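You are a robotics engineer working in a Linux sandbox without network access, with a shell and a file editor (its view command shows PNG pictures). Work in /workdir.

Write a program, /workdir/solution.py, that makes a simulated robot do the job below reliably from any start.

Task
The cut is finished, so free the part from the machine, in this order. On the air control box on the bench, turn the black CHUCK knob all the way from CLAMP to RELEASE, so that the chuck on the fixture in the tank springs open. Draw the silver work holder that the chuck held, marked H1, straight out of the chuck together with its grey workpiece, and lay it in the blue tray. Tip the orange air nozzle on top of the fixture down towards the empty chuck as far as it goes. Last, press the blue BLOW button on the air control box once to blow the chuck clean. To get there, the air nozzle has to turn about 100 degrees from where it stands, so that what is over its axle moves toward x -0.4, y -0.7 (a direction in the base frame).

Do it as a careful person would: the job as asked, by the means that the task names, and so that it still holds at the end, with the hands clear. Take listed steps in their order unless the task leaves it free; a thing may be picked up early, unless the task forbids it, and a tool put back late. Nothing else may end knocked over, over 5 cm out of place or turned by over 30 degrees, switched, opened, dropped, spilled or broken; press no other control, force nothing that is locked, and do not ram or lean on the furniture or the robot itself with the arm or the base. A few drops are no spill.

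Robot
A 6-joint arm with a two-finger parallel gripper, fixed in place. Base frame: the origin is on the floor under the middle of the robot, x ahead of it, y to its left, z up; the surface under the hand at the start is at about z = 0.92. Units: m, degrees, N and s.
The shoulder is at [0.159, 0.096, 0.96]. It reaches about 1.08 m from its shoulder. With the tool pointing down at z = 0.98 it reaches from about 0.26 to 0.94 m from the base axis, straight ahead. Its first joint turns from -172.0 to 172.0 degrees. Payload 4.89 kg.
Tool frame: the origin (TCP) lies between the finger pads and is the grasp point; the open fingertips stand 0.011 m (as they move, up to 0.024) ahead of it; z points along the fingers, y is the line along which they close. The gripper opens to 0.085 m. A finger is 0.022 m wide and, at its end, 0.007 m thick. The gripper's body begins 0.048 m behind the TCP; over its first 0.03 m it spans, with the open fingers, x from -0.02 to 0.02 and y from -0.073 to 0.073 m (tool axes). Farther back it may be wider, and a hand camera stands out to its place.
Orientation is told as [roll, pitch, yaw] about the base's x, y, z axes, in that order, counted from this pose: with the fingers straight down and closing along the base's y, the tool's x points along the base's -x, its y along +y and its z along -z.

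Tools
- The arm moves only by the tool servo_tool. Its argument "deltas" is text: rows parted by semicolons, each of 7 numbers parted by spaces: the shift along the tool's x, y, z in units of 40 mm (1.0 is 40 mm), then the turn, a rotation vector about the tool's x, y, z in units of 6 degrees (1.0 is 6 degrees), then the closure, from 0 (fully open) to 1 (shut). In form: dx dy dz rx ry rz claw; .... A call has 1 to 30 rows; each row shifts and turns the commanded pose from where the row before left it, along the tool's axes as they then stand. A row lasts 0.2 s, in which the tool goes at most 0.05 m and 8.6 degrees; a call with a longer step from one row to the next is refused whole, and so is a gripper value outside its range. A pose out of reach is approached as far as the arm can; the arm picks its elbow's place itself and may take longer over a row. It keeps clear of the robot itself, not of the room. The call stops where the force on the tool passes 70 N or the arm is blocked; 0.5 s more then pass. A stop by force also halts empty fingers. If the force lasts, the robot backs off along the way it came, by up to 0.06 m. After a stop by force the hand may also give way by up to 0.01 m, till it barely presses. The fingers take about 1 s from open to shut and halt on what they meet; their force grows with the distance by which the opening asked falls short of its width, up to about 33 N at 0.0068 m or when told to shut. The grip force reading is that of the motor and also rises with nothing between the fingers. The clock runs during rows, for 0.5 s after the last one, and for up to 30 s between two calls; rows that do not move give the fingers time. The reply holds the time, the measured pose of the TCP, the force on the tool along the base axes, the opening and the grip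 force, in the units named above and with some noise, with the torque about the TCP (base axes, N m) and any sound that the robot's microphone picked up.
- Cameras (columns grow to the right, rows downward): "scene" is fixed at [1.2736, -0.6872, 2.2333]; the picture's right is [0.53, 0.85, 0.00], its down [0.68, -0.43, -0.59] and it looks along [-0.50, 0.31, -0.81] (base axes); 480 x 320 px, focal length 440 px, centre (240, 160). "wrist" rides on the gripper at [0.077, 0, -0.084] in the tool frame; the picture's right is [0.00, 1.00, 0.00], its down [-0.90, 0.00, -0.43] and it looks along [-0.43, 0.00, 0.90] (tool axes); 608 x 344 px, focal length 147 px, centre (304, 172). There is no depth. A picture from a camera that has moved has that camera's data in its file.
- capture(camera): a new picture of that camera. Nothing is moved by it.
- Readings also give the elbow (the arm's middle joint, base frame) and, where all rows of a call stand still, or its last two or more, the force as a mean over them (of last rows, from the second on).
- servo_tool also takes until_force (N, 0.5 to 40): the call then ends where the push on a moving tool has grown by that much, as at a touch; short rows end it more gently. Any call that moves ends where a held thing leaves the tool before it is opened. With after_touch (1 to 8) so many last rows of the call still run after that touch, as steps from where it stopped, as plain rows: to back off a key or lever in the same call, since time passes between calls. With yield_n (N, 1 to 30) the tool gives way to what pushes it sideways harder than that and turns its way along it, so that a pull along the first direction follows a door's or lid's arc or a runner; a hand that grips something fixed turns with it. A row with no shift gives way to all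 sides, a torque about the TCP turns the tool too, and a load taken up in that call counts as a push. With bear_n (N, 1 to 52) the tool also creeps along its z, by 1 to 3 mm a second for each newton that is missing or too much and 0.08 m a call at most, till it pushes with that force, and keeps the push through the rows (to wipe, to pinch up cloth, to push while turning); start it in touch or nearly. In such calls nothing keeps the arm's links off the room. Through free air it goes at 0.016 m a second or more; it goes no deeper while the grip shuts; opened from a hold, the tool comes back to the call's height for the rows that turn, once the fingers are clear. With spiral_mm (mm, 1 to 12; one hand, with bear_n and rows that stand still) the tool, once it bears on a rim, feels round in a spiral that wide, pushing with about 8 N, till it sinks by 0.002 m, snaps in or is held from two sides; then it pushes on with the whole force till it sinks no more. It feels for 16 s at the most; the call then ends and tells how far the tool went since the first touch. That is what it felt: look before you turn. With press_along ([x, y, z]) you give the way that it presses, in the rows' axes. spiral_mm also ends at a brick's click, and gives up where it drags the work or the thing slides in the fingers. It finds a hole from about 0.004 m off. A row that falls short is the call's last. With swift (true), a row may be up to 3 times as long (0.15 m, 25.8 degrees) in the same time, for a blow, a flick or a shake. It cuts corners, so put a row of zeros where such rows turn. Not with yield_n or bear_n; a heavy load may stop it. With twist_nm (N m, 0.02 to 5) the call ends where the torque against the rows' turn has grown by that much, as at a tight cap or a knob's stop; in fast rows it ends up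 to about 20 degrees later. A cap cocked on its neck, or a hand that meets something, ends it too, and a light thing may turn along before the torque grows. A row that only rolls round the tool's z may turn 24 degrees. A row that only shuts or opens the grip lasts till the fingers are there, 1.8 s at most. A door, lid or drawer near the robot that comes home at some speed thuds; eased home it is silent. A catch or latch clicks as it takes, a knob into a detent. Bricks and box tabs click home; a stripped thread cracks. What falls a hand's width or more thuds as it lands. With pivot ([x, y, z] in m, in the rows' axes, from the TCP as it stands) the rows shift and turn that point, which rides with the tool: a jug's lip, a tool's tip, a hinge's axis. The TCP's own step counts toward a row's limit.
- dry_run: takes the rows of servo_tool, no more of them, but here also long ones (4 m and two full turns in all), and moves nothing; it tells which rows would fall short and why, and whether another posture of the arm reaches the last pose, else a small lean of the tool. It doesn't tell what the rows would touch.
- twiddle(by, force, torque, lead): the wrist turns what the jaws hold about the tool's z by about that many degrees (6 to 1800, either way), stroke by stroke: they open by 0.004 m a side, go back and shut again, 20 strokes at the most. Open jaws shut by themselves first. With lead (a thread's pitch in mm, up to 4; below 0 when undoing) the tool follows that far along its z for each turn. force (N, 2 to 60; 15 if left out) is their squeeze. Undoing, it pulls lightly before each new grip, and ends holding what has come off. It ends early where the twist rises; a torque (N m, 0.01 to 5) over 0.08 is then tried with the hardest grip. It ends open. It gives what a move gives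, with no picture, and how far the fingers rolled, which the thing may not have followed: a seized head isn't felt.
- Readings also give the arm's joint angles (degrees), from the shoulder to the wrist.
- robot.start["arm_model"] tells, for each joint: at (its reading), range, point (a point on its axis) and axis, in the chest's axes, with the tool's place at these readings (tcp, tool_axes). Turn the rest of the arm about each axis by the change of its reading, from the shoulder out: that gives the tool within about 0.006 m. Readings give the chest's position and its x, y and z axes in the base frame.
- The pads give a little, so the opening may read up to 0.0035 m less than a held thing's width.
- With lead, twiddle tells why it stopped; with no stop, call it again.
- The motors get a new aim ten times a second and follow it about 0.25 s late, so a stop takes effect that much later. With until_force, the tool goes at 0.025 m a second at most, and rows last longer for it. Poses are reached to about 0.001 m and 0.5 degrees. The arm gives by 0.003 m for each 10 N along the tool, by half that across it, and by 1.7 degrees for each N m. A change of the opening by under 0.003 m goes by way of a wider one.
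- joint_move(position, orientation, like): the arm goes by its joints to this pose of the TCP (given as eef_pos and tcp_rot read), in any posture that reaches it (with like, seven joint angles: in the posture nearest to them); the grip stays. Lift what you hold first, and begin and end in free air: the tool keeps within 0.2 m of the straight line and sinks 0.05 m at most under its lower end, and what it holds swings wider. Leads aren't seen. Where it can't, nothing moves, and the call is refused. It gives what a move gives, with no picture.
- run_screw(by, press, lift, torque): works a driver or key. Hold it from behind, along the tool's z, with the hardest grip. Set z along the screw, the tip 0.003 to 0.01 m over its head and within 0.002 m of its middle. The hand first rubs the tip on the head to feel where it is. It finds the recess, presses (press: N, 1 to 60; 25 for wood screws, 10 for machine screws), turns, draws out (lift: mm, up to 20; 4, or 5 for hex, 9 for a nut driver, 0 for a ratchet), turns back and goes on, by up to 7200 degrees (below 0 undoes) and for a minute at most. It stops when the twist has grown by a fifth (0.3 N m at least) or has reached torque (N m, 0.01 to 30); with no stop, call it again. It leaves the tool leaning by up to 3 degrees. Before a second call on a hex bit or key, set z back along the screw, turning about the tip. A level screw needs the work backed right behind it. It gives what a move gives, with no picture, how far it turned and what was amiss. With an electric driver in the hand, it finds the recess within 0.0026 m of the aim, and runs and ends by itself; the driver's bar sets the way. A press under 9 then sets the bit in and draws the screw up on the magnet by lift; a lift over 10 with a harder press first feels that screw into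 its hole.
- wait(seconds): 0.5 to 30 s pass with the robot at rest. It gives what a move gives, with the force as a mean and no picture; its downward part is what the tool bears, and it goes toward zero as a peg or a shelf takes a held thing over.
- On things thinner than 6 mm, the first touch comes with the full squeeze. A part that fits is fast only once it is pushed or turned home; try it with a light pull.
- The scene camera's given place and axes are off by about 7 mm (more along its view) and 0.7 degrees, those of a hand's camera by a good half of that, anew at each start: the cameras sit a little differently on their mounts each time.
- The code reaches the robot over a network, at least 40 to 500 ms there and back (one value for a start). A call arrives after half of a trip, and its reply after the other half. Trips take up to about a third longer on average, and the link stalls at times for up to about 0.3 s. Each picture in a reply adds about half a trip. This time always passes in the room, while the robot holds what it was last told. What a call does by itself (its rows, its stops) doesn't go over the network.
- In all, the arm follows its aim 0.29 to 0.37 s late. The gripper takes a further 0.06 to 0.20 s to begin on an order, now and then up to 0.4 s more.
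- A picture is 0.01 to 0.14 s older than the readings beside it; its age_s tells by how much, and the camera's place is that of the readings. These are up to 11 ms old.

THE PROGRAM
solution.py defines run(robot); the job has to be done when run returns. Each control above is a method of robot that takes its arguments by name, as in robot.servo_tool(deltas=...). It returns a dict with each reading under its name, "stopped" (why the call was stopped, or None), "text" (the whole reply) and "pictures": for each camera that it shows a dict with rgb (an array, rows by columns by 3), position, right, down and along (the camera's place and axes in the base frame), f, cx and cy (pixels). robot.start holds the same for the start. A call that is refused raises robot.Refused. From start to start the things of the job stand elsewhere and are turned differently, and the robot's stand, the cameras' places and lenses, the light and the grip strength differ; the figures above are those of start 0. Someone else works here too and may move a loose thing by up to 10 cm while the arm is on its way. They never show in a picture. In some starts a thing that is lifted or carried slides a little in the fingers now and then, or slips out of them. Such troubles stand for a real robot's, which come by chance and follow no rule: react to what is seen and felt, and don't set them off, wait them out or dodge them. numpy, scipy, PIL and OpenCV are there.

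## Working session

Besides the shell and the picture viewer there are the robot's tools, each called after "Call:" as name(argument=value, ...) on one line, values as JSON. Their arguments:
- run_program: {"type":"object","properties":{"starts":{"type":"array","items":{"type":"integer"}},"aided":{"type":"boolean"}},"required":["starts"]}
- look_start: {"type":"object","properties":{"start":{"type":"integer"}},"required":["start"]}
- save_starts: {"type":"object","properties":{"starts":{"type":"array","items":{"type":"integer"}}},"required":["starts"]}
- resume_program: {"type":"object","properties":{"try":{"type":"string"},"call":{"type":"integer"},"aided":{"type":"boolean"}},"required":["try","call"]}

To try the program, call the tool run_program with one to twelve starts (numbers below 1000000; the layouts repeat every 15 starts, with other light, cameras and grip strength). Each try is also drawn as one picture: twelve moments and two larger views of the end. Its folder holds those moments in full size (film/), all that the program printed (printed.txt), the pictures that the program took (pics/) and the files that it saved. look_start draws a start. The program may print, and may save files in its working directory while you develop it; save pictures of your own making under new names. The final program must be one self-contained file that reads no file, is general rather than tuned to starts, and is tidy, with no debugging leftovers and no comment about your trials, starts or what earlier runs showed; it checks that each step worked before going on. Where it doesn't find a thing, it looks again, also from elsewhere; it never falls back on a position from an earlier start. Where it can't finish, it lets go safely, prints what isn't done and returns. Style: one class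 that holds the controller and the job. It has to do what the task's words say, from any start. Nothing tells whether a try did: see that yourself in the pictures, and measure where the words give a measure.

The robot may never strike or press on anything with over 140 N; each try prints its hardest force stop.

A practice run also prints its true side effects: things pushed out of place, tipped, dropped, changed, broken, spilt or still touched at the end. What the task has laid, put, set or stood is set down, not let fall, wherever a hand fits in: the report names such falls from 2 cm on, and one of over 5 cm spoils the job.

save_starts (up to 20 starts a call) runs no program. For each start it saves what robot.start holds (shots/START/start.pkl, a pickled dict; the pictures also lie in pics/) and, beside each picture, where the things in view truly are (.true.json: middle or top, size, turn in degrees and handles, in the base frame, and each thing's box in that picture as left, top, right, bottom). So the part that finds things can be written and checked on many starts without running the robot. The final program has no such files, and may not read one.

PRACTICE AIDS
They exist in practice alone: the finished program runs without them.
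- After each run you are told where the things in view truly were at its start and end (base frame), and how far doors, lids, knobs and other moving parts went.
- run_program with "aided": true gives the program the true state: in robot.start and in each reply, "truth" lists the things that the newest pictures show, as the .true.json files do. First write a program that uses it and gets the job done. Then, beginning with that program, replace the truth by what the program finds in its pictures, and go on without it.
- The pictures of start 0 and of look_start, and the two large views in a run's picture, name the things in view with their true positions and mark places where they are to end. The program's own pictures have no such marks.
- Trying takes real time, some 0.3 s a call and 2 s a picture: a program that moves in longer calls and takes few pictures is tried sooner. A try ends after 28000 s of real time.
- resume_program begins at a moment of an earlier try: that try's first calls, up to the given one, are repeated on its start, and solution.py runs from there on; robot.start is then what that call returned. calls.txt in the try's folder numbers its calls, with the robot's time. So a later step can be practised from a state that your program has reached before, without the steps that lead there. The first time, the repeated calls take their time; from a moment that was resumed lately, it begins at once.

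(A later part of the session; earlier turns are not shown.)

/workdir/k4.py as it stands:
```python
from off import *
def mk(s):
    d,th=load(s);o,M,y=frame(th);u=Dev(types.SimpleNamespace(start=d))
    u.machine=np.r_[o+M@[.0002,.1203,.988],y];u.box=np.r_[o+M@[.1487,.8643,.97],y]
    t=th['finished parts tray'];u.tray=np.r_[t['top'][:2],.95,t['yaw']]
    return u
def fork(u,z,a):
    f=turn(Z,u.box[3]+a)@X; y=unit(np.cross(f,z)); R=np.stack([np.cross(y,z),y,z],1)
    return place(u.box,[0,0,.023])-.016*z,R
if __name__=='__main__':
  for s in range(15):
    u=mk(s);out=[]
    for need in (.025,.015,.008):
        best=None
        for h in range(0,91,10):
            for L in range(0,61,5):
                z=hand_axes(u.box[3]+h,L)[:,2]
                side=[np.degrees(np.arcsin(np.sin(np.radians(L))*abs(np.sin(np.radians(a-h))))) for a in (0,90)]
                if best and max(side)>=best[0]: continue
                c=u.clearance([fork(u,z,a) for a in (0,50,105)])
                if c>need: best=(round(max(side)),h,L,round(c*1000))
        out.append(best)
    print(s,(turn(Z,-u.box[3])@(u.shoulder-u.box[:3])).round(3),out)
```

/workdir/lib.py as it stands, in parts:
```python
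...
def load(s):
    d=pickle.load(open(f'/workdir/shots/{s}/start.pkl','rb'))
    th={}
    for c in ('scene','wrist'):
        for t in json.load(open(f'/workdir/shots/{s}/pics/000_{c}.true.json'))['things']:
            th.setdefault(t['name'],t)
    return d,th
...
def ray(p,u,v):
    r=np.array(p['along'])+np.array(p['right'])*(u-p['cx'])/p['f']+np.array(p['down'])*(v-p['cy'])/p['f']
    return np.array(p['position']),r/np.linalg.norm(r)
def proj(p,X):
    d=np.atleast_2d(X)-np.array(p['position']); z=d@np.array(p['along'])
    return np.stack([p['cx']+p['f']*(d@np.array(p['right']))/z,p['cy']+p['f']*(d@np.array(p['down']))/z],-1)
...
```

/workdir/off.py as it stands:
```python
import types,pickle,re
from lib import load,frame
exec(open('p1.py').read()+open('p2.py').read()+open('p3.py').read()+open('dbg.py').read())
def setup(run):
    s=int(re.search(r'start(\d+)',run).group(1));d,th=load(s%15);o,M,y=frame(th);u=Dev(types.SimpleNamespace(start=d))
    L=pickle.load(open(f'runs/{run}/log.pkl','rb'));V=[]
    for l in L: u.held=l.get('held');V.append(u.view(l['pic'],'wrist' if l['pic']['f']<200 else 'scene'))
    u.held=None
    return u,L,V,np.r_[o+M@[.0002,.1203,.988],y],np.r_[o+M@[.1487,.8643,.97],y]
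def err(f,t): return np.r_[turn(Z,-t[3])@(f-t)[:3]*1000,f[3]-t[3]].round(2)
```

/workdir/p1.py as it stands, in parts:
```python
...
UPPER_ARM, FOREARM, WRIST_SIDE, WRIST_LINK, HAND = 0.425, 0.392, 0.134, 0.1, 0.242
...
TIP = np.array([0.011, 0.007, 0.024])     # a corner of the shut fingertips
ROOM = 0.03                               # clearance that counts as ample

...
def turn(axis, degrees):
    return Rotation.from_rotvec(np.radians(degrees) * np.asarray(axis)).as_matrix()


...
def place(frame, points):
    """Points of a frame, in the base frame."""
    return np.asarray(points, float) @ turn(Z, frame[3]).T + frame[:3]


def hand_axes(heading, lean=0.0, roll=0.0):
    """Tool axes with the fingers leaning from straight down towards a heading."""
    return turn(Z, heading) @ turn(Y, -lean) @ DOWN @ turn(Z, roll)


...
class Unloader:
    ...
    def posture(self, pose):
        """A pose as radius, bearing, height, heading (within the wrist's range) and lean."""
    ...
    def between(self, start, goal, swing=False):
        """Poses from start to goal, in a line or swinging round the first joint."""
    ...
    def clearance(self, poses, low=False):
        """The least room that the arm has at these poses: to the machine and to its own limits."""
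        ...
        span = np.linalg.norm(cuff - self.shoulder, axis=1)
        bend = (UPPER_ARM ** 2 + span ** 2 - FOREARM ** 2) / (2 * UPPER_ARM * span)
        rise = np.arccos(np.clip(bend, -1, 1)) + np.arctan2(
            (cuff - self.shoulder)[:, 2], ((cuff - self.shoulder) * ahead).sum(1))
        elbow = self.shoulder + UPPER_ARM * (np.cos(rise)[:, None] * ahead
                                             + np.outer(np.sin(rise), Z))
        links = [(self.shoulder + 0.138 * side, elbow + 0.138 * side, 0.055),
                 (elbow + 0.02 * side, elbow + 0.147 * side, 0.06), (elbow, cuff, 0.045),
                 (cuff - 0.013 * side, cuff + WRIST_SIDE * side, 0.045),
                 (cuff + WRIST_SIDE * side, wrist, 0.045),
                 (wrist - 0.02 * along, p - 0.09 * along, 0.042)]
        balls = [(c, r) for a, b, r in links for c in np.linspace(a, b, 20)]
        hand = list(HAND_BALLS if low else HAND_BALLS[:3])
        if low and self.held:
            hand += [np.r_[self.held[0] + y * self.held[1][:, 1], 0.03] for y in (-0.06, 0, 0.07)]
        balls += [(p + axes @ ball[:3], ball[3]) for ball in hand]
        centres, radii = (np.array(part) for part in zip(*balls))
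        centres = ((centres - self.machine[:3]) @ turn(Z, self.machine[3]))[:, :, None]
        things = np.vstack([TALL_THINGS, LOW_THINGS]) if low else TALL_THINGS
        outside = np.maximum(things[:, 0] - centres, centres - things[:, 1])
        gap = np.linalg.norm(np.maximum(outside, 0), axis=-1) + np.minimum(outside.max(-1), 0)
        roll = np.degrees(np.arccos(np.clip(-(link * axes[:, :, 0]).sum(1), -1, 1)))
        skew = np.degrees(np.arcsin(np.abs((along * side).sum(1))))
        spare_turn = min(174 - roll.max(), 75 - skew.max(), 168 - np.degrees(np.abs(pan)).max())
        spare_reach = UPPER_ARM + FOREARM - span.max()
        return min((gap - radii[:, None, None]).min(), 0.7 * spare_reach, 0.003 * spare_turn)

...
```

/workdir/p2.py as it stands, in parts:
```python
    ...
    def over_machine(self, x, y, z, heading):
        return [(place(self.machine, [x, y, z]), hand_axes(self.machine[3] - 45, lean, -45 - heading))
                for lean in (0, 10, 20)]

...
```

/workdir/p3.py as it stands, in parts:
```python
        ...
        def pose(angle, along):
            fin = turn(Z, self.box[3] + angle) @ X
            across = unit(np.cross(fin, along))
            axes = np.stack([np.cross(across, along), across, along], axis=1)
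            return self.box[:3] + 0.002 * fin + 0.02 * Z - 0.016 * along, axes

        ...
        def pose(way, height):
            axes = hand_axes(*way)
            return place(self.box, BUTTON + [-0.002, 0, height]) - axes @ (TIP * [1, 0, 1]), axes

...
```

View /workdir/pics/a.png

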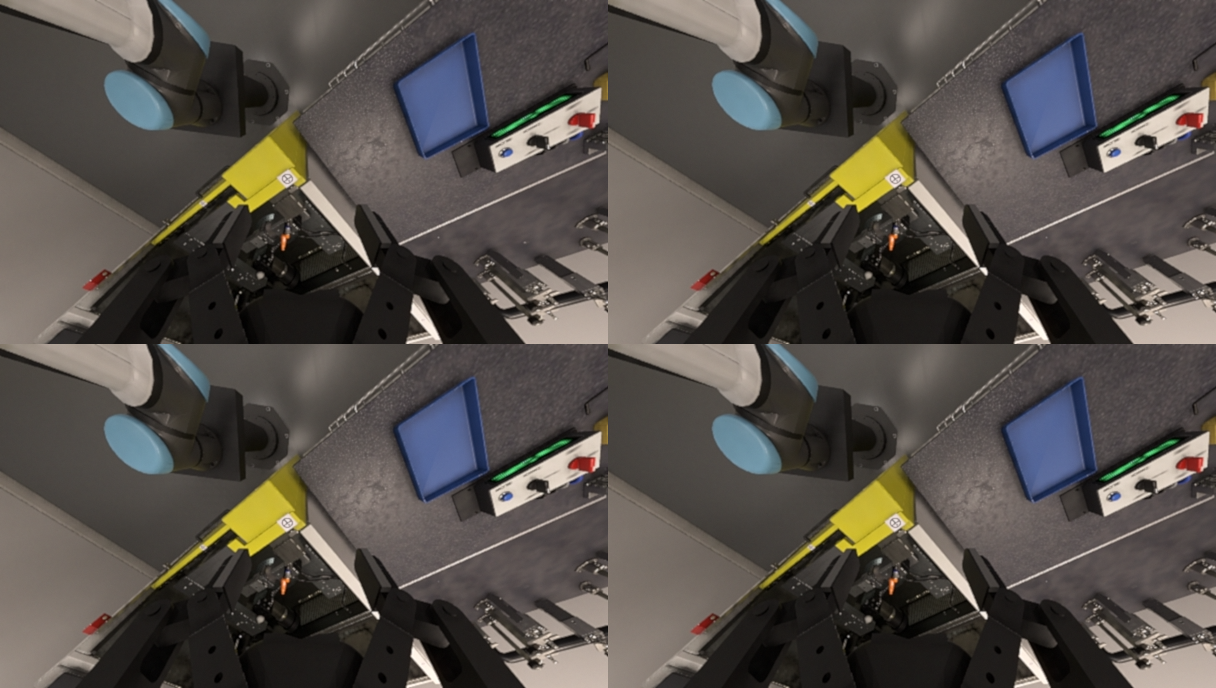

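```bash
cd /workdir && head -1 runs/012_start12/trace.txt; cat > k5.py <<'E'
from k4 import *
for s in range(15):
    u=mk(s);p,R=u.pose();d,_=load(s)
    g=u.over_machine(-.02,-.05,.14,0)[0]
    print(s,(turn(Z,-u.machine[3])@(u.shoulder-u.machine[:3])).round(3),u.posture((p,R)).round(2)[:4],u.posture(g).round(2)[:4],min(u.posture(q)[0] for q in u.between((p,R),g)).round(3),d['joint angles'])
print(d['text'])
E
python3 k5.py; grep -l "out of reach" runs/*/trace.txt; cat kin.py
```

```text
1.5 [-235.1, 270.0, 291.9] e [-215.1, 320.0, 151.9] 34.6 lean 0 cl 98 F [-0.6, -0.8, 0.3] T [-0.04, -0.02, -0.03] w 0.0852 0.1 out of reach, approached as far as the arm can: row 3 (row 3: the arm would meet the robot's body; short by 0.011 m and 1.0 degrees)
0 [-0.564  0.165 -0.028] [  0.43 -27.52   1.23  -0.  ] [  0.58 -66.55   1.13 -45.  ] 0.431 [-45.8, -10.0, 0.0, 85.6, 75.6, 90.0, -45.8]
1 [-0.664  0.165 -0.028] [  0.44 -60.21   1.25  -0.  ] [  0.68 -63.51   1.13 -45.  ] 0.471 [-77.9, -7.4, 0.0, 80.9, 73.4, 90.0, -77.9]
2 [-0.664  0.181 -0.028] [ 0.41 29.98  1.23 -0.  ] [ 0.68 25.31  1.13 45.  ] 0.445 [11.2, -11.8, 0.0, 87.3, 75.5, 90.0, 11.2]
3 [-0.596  0.222 -0.028] [ 0.35 56.68  1.28 -0.  ] [  0.64 -25.3    1.13   0.  ] 0.325 [34.3, -18.0, 0.0, 83.5, 65.5, 90.0, 34.3]
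4 [-0.564  0.365 -0.028] [  0.42 -29.53   1.28  -0.  ] [  0.68 -82.38   1.13 -45.  ] 0.422 [-48.1, -9.2, 0.0, 78.5, 69.3, 90.0, -48.1]
5 [-0.646  0.123 -0.028] [  0.42 -31.42   1.28   0.  ] [  0.65 -15.42   1.13   0.  ] 0.445 [-49.9, -8.9, 0.0, 77.7, 68.8, 90.0, -50.0]
6 [-0.646  0.323 -0.028] [ 0.34 36.73  1.31  0.  ] [  0.73 -30.75   1.13   0.  ] 0.337 [13.4, -18.1, 0.0, 79.0, 60.9, 90.0, 13.4]
7 [-0.614  0.13  -0.028] [ 0.34 32.07  1.3   0.  ] [ 0.62 28.15  1.13 45.  ] 0.364 [8.6, -19.1, 0.0, 81.6, 62.4, 90.0, 8.5]
8 [-0.613  0.115 -0.028] [ 0.33 -4.19  1.32  0.  ] [  0.62 -60.54   1.13 -45.  ] 0.331 [-28.3, -19.1, 0.0, 78.8, 59.7, 90.0, -28.3]
9 [-0.564  0.379 -0.028] [0.33 0.4  1.31 0.  ] [ 0.69  6.7   1.13 45.  ] 0.358 [-23.7, -19.3, 0.0, 79.6, 60.2, 90.0, -23.7]
10 [-0.564  0.265 -0.028] [  0.43 -49.66   1.32  -0.  ] [  0.63 -75.07   1.13 -45.  ] 0.446 [-67.7, -5.0, 0.0, 68.0, 63.0, 90.0, -67.7]
11 [-0.646  0.323 -0.028] [ 0.48 17.9   1.23  0.  ] [  0.73 -30.76   1.13   0.  ] 0.484 [1.8, -2.4, 0.0, 79.1, 76.8, 90.0, 1.8]
12 [-0.514  0.03  -0.028] [ 0.39 97.42  1.31  0.  ] [ 0.5  35.75  1.13 45.  ] 0.369 [77.4, -11.0, 0.0, 73.8, 62.8, 90.0, 77.3]
13 [-0.596  0.073 -0.028] [ 0.35 50.58  1.32 -0.  ] [  0.59 -12.03   1.13  -0.  ] 0.343 [27.9, -16.6, 0.0, 77.1, 60.5, 90.0, 27.9]
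14 [-0.613  0.115 -0.028] [ 0.41  3.93  1.28 -0.  ] [  0.62 -60.54   1.13 -45.  ] 0.397 [-15.2, -10.4, 0.0, 78.5, 68.2, 90.0, -15.2]
t: 0.0
eef_pos: [0.4691, 0.028, 1.2818]
tcp_rot: [0.0, 0.0, 0.0]
wrist_force: [0.0, 0.2, -0.4]
wrist_torque: [-0.01, 0.0, 0.01]
width: 0.0851
grip_force: 0.1
joint angles: [-15.2, -10.4, 0.0, 78.5, 68.2, 90.0, -15.2]
elbow: [-0.0101, 0.0254, 1.3783]
chest position: [-0.0001, -0.0001, 0.9599]
chest axes: [[1.0, 0.0002, 0.0], [-0.0002, 1.0, 0.0], [0.0, 0.0, 1.0]]
runs/012_start12/trace.txt
from lib import *
from base_explore import Rx,Ry,DOWN
Z=np.array([0,0,1.])
def unit(v): return v/np.linalg.norm(v)
def ik(S,p,R):
    z=R[:,2];W=p-.242*z;d=W-S;rho=np.hypot(*d[:2])
    q1=np.arctan2(d[1],d[0])-np.arcsin(.134/rho)
    u=np.array([np.cos(q1),np.sin(q1),0]);n=np.cross(Z,u);a=unit(np.cross(z,n))
    P4=W-.1*a-.134*n;e=P4-S;L=np.linalg.norm(e)
    c=np.clip((.425**2+L*L-.392**2)/(2*.425*L),-1,1);el=np.arctan2(e[2],e@u)+np.arccos(c)
    E=S+.425*(np.cos(el)*u+np.sin(el)*Z)
    caps=[(S+.138*n,E+.138*n,.055),(E+.02*n,E+.147*n,.06),(E+.007*n,P4+.007*n,.04),(P4-.013*n,P4+.134*n,.042),(P4+.134*n,W,.042),(W-.02*z,p-.08*z,.042)]
    q6=np.degrees(np.arctan2(a@R[:,1],-a@R[:,0]))
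    return .817-L,caps,np.degrees(q1),np.degrees(np.arccos(z@n)),q6
BOX=[((-.295,.21,0),(-.2,.362,1.13)),((-.21,.33,0),(.66,.372,1.118)),((.14,-.6,1.23),(.8,.05,1.64)),((-.27,.37,0),(1,2,.95)),((-.29,-.8,0),(-.22,.3,.84))]
def clear(caps):
    out=[]
    for a,b,r in caps:
        P=np.linspace(a,b,25)
        out.append([np.linalg.norm(np.maximum(np.maximum(np.array(lo)-P,P-np.array(hi)),0),axis=1).min()-r for lo,hi in BOX])
    out=np.array(out);return out.min(),np.unravel_index(out.argmin(),out.shape)
if __name__=='__main__':
  for s in range(15):
    d,th=load(s);o,M,y=frame(th);S=M.T@(np.array([.06,0,.96])-o)
    print('start',s,'dist %.3f'%np.hypot(*(np.array([.149,.864])-S[:2])))
    for sl in (0,8,15):
        row=[]
        for t in (0,20,30,40,45,50,55):
            m=[];c=[]
            for a in np.linspace(0,98,8):
                R=Rz(a)@Rx(sl*np.clip((40-a)/40,-1,1))@Ry(-t)@DOWN
                p=np.array([.149,.864,.989])-.016*R[:,2]
                r=ik(S,p,R);m.append(r[0]);c.append(clear(r[1])[0])
            row.append('%4d/%4d/%4d'%(m[0]*1000,m[-1]*1000,min(c)*1000))
        print('   s',sl,' | '.join(row))
```

```bash
cd /workdir && ls runs/012_start9/film runs/012_start12/film; python3 - <<'E'
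import cv2,glob,numpy as np
f=sorted(glob.glob('runs/012_start9/film/*.png'));g=sorted(glob.glob('runs/012_start12/film/*.png'))
ims=[cv2.resize(cv2.imread(x),(960,640),interpolation=cv2.INTER_CUBIC) for x in (f[8],f[9],g[0],g[1])]
cv2.imwrite('pics/a.png',np.vstack([np.hstack(ims[:2]),np.hstack(ims[2:])]))
E
```

```text
runs/012_start12/film:
00_0s.png
01_6s.png
02_11s.png
03_25s.png
04_30s.png
05_36s.png
06_42s.png
07_48s.png
08_55s.png
09_68s.png
10_71s.png
11_71s.png

runs/012_start9/film:
00_0s.png
01_15s.png
02_38s.png
03_49s.png
04_63s.png
05_79s.png
06_97s.png
07_110s.png
08_123s.png
09_139s.png
10_166s.png
11_184s.png
```

View /workdir/pics/a.png

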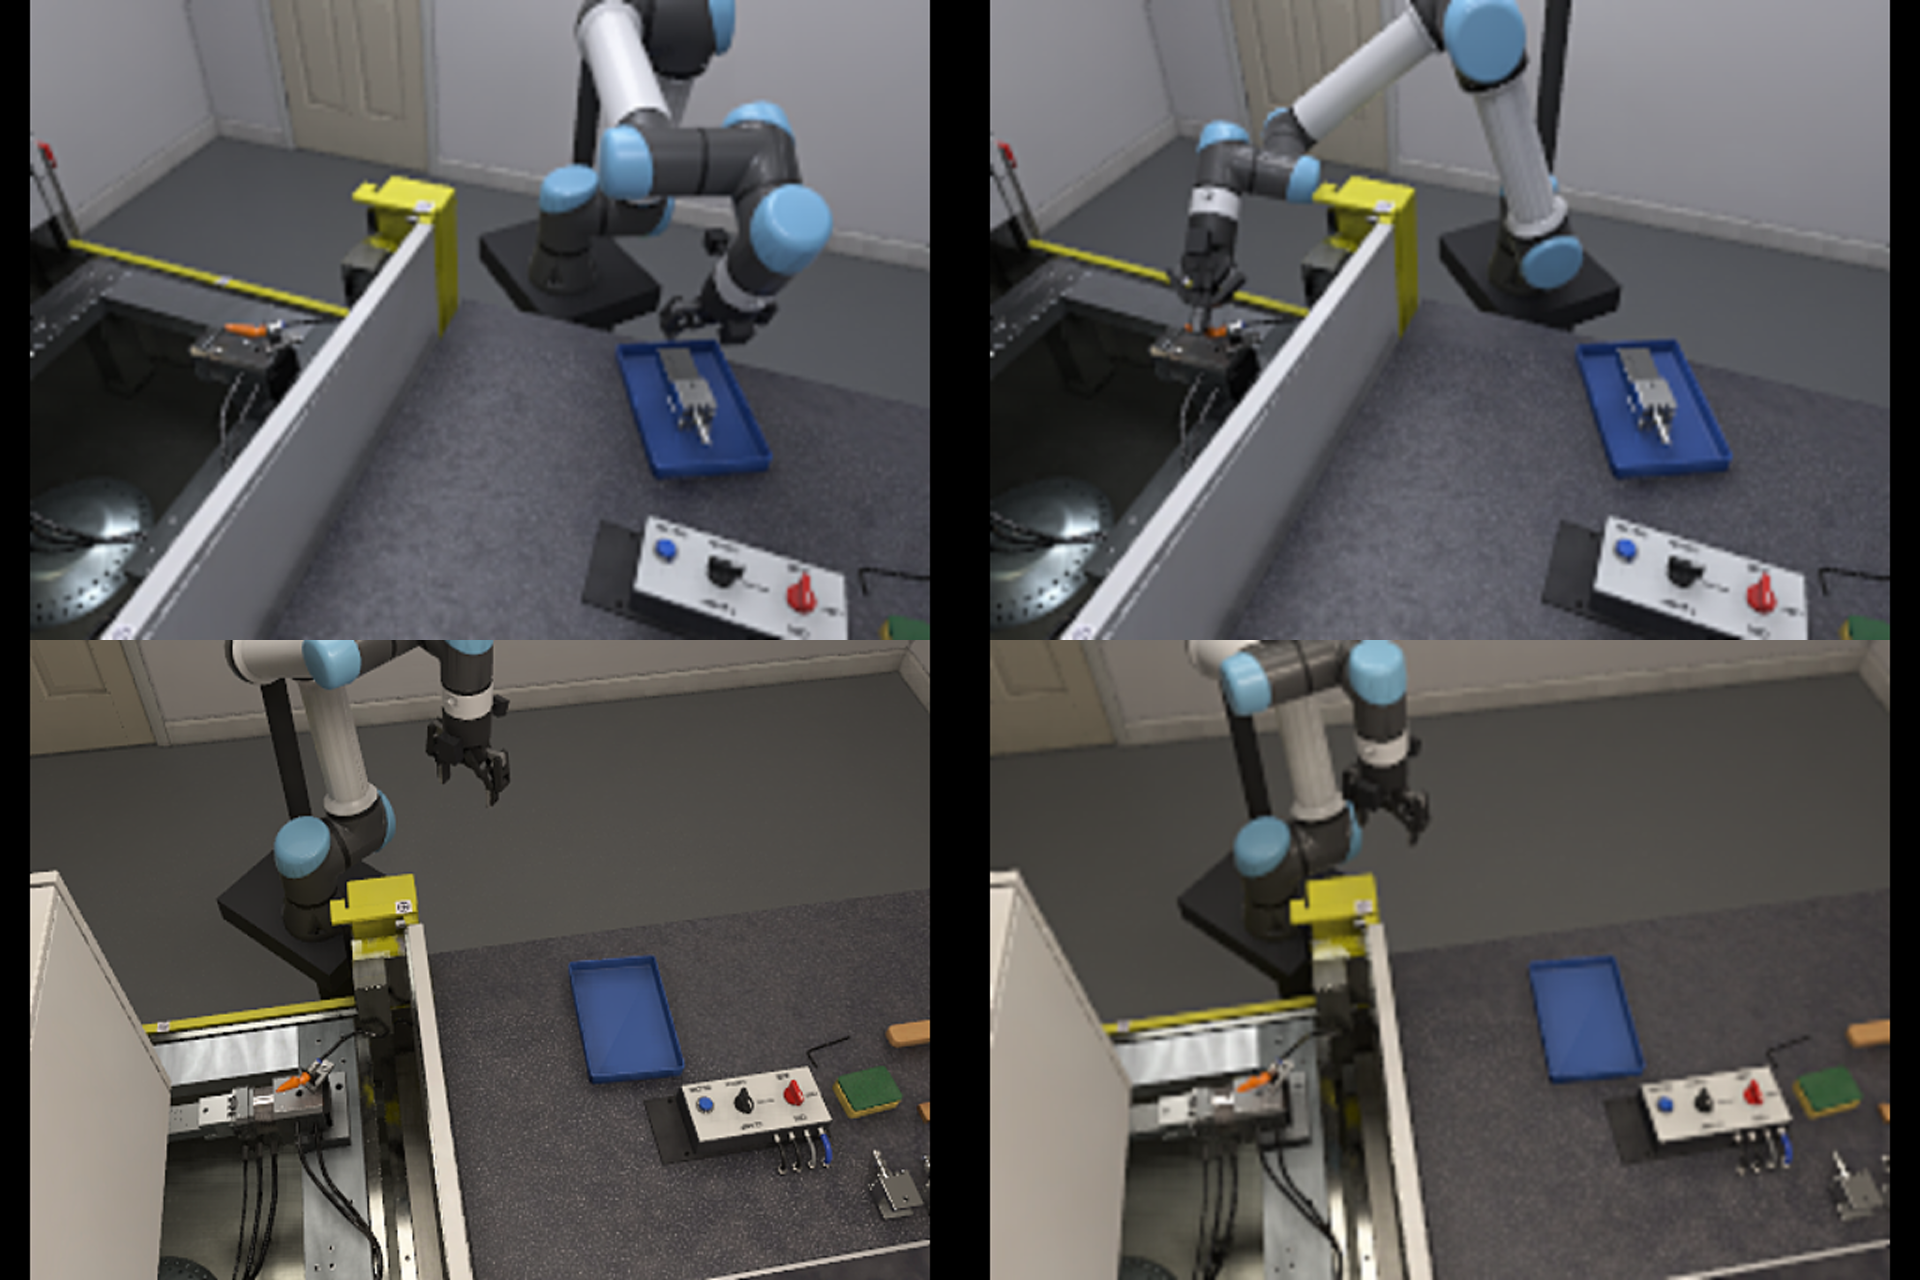

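```bash
cd /workdir && python3 - <<'E'
from lib import *
ims=[]
for s in (0,3,7,9,12,13):
    d,_=load(s);p=d['pictures']['scene'];im=cv2.resize(p['rgb'][:,:,::-1],None,fx=3,fy=3,interpolation=cv2.INTER_CUBIC)
    im=np.uint8(255*(im/255.)**.7)
    for x,c in((-.1,(0,0,255)),(-.15,(0,255,0)),(-.2,(255,0,0))):
        for q in proj(p,[[x,0,z] for z in np.arange(.8,1.7,.1)])*3: cv2.circle(im,tuple(np.int32(q)),2,c,-1)
    c=int(proj(p,[-.15,0,1.1])[0,0]*3);c=np.clip(c,200,1240)
    ims.append(im[:450,c-200:c+200])
cv2.imwrite('pics/a.png',np.vstack([np.hstack(ims[:3]),np.hstack(ims[3:])]))
E
```

```text
(no output)
```

View /workdir/pics/a.png

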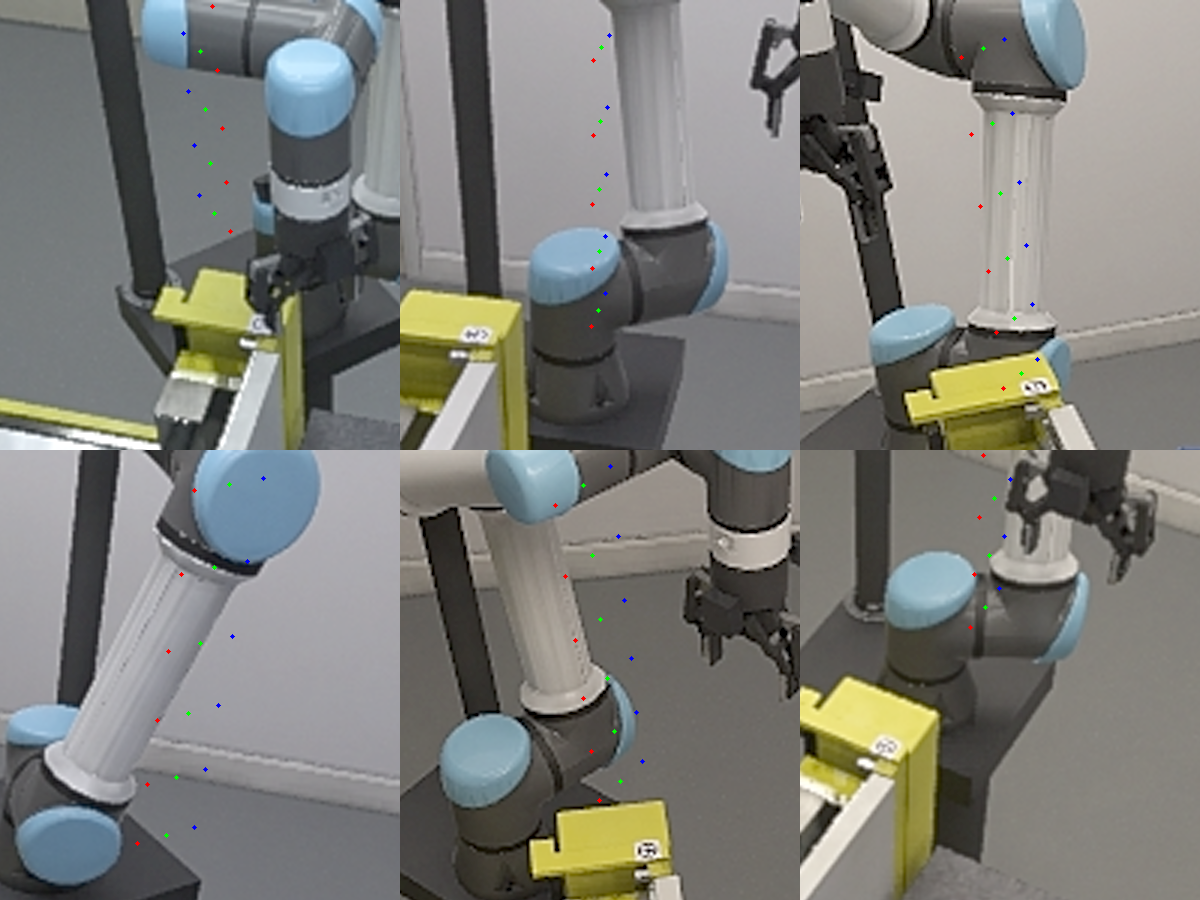

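```bash
cd /workdir && python3 - <<'E'
from lib import *
A=[];b=[]
for s,(u,v) in zip((0,3,7,9,12,13),((132,150),(76,150),(80,280),(92,100),(58,150),(72,70))):
    d,_=load(s);p=d['pictures']['scene']
    c=int(proj(p,[-.15,0,1.1])[0,0]*3);c=np.clip(c,200,1240)
    o,r=ray(p,(u+c-200)/3,v/3);n=np.array([-r[1],r[0]]);n/=np.linalg.norm(n);A.append(n);b.append(n@o[:2])
x=np.linalg.lstsq(A,b,rcond=None)[0];print(x,np.array(A)@x-b, np.linalg.norm(o-[*x,1])*36/3/p['f'])
E
python3 - <<'E'
s=open('/workdir/p1.py').read()
s=s.replace('''                 (cuff - 0.013 * side, cuff + WRIST_SIDE * side, 0.045),
                 (cuff + WRIST_SIDE * side, wrist, 0.045),
                 (wrist - 0.02 * along, p - 0.09 * along, 0.042)]''','''                 (cuff - 0.025 * side, cuff + WRIST_SIDE * side, 0.045),
                 (wrist - (WRIST_LINK + 0.025) * link, wrist, 0.045),
                 (wrist - 0.025 * along, p - 0.09 * along, 0.042)]''')
s=s.replace('''        centres = ((centres - self.machine[:3])''','''        to_mast = (np.linalg.norm(centres[..., :2] - MAST[:2], axis=-1).T - radii).min() - MAST[2]
        centres = ((centres - self.machine[:3])''')
s=s.replace('''        return min((gap - radii[:, None, None]).min(), 0.7 * spare_reach, 0.003 * spare_turn)''','''        return min((gap.T - radii).min(), to_mast, 0.7 * spare_reach, 0.003 * spare_turn)''')
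s=s.replace('''ROOM = 0.03 ''','''MAST = (-0.1, -0.16, 0.03)                # x, y and radius of the mast on the robot's stand
ROOM = 0.03 ''')
open('/workdir/p1.py','w').write(s)
E
cat > k6.py <<'E'
from k4 import *
u=mk(12);print('start',u.clearance([u.pose()]),'blocked',u.clearance([(place(u.machine,[-.235,.27,.292])+[.003,-.018,0],hand_axes(7))]))
u.machine=np.array([0.448,0.3237,0.988,42.]);print(u.clearance([(place(u.machine,[-.2351,.27,.2919]),hand_axes(7.4))]))
print([round(mk(s).clearance([mk(s).pose()],True)*1000) for s in range(15)])
def bs(u,angle,h,L):
    N=hand_axes(u.machine[3]+15.7,53.1);R=hand_axes(u.machine[3]+h,L)
    spout=turn(Z,44+angle)@-X;corner=[TIP[0],TIP[1]*np.clip(3*spout[0],-1,1),.012]
    return u.machine[:3]+N@(.03*spout-.0055*np.cross(Z,spout))-R@corner,R
for s in range(15):
    u=mk(s)
    print(s,*['%s'%[round(u.clearance([bs(u,a,h,L)])*1000) for a in (-12,50,105)] for h,L in ((15.7,53),(15.7,45),(15.7,38),(25,53),(25,45),(5,45))])
E
python3 k6.py
```

```text
[-0.05998099 -0.15633789] [-0.00174068  0.00287087 -0.01224165  0.01086681 -0.00667584  0.00655384] 0.05355684295559183
start 0.020012368731928604 blocked -0.008773058523070004
0.007017645998948191
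[97, 101, 77, 20, 129, 126, 58, 66, 130, 110, 98, 131, 20, 39, 124]
0 [21, 45, 41] [15, 39, 36] [21, 37, 31] [41, 65, 62] [38, 59, 55] [-8, 16, 13]
1 [36, 61, 59] [28, 53, 51] [29, 48, 45] [56, 75, 68] [49, 72, 68] [5, 30, 28]
2 [34, 59, 56] [26, 51, 49] [27, 46, 42] [55, 75, 68] [47, 70, 68] [2, 28, 26]
3 [17, 42, 39] [12, 35, 33] [19, 34, 28] [38, 63, 60] [36, 57, 53] [-13, 13, 10]
4 [-6, 21, 19] [3, 19, 14] [20, 25, 14] [26, 29, 24] [33, 37, 32] [-28, -8, -11]
5 [42, 66, 60] [33, 58, 55] [32, 52, 49] [56, 75, 68] [53, 76, 68] [10, 35, 33]
6 [11, 37, 35] [8, 31, 28] [18, 31, 24] [33, 59, 57] [34, 54, 49] [-19, 7, 5]
7 [36, 60, 57] [28, 52, 50] [29, 47, 44] [56, 75, 68] [49, 71, 68] [5, 29, 27]
8 [39, 62, 59] [31, 55, 52] [31, 50, 46] [56, 75, 68] [51, 74, 68] [8, 32, 30]
9 [-7, 20, 18] [3, 18, 13] [20, 25, 13] [26, 48, 44] [34, 47, 39] [-27, -9, -12]
10 [5, 31, 28] [5, 26, 23] [17, 28, 20] [29, 46, 41] [33, 50, 44] [-23, 2, -1]
11 [11, 37, 35] [8, 31, 28] [18, 31, 24] [33, 59, 57] [34, 54, 49] [-19, 7, 5]
12 [41, 62, 58] [35, 56, 53] [35, 52, 49] [56, 69, 66] [53, 74, 68] [13, 35, 32]
13 [44, 67, 60] [37, 60, 58] [35, 55, 52] [56, 75, 68] [56, 76, 68] [14, 38, 35]
14 [38, 62, 59] [31, 55, 52] [31, 50, 46] [56, 75, 68] [51, 74, 68] [8, 32, 30]
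```

```bash
cd /workdir && python3 - <<'E'
import pickle,cv2,numpy as np
rows=[]
for r in ('012_start10','012_start13','012_start9','011_start7'):
    L=[l for l in pickle.load(open(f'runs/{r}/log.pkl','rb')) if l['held']]
    rows.append(np.hstack([cv2.resize(l['pic']['rgb'][20:320,174:434],None,fx=1.2,fy=1.2) for l in (L[0],L[1],L[-1])]))
cv2.imwrite('pics/a.png',np.vstack([np.hstack(rows[:2]),np.hstack(rows[2:])])[:,:,::-1])
E
for r in 012_start10 012_start13; do grep "w 0.0[45]" runs/$r/trace.txt | cut -c1-150; done
```

```text
85.7 [0.2, -166.7, -76.3] e [0.2, -0.7, 0.7] 0.2 lean 13 cl 0 F [0.4, -0.2, 1.2] T [0.04, 0.08, 0.03] w 0.0503 20.3
89.9 [0.2, -236.3, -68.0] e [0.2, -0.3, 0.0] 0.5 lean 20 cl 22 F [-1.0, 0.8, -6.5] T [0.04, 0.0, -0.01] w 0.0501 20.0
92.5 [-2.7, -237.4, 30.4] e [-2.7, -1.4, 0.4] 0.4 lean 20 cl 41 F [-0.1, 0.2, -6.6] T [0.03, 0.04, 0.01] w 0.0501 19.6
102.2 [-74.6, 707.4, 74.7] e [4.0, 3.0, 0.4] 0.3 lean 20 cl 53 F [0.3, 0.5, -7.7] T [0.02, -0.04, 0.02] w 0.0495 18.1
103.9 [-80.6, 701.8, 25.1] e [-2.0, -2.5, 0.8] 0.3 lean 20 cl 80 F [0.6, -0.3, -7.9] T [0.01, -0.02, -0.02] w 0.0495 17.8
108.1 [-77.5, 702.5, -25.8] e [1.1, -1.8, 29.9] 0.3 lean 20 cl 40 F [1.3, 0.0, -5.3] T [-0.04, 0.04, -0.02] w 0.0495 18.1 stopped in row 16: the force
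109.8 [-77.5, 702.5, -25.9] e [0.0, 0.0, 2.9] 0.0 lean 20 cl 67 F [-0.1, 0.3, 1.6] T [-0.05, 0.08, 0.01] w 0.0495 18.0
86.3 [0.1, -166.2, -77.1] e [0.1, -0.3, -0.2] 0.3 lean 7 cl 0 F [-0.2, -0.3, 0.1] T [0.0, 0.01, -0.01] w 0.0499 34.9
90.3 [-0.3, -236.7, -68.0] e [-0.3, -0.7, -0.0] 0.3 lean 0 cl 74 F [-0.1, -0.5, -6.6] T [-0.01, 0.0, 0.01] w 0.0499 35.5
92.6 [-0.1, -236.1, 31.6] e [-0.1, -0.1, 1.6] 0.3 lean 0 cl 90 F [-0.4, 0.3, -6.7] T [0.02, -0.03, -0.01] w 0.0499 35.1
100.9 [-87.0, 478.6, 71.5] e [-6.2, 0.9, -3.5] 0.3 lean 0 cl 69 F [0.6, 0.2, -7.5] T [0.04, -0.0, 0.0] w 0.0497 32.6
102.4 [-79.0, 477.9, 26.1] e [1.8, 0.2, 1.1] 0.4 lean 0 cl 100 F [0.9, -0.1, -7.7] T [-0.01, 0.03, -0.04] w 0.0497 33.1
106.6 [-77.5, 477.6, -25.3] e [3.3, -0.0, 29.7] 0.4 lean 0 cl 30 F [-0.2, -0.4, -5.2] T [0.06, -0.03, 0.0] w 0.0497 33.3 stopped in row 17: the force 
108.1 [-77.4, 477.6, -25.4] e [0.1, -0.0, 2.9] 0.1 lean 0 cl 53 F [-0.5, 0.2, 1.4] T [-0.05, 0.03, 0.02] w 0.0497 33.1
```

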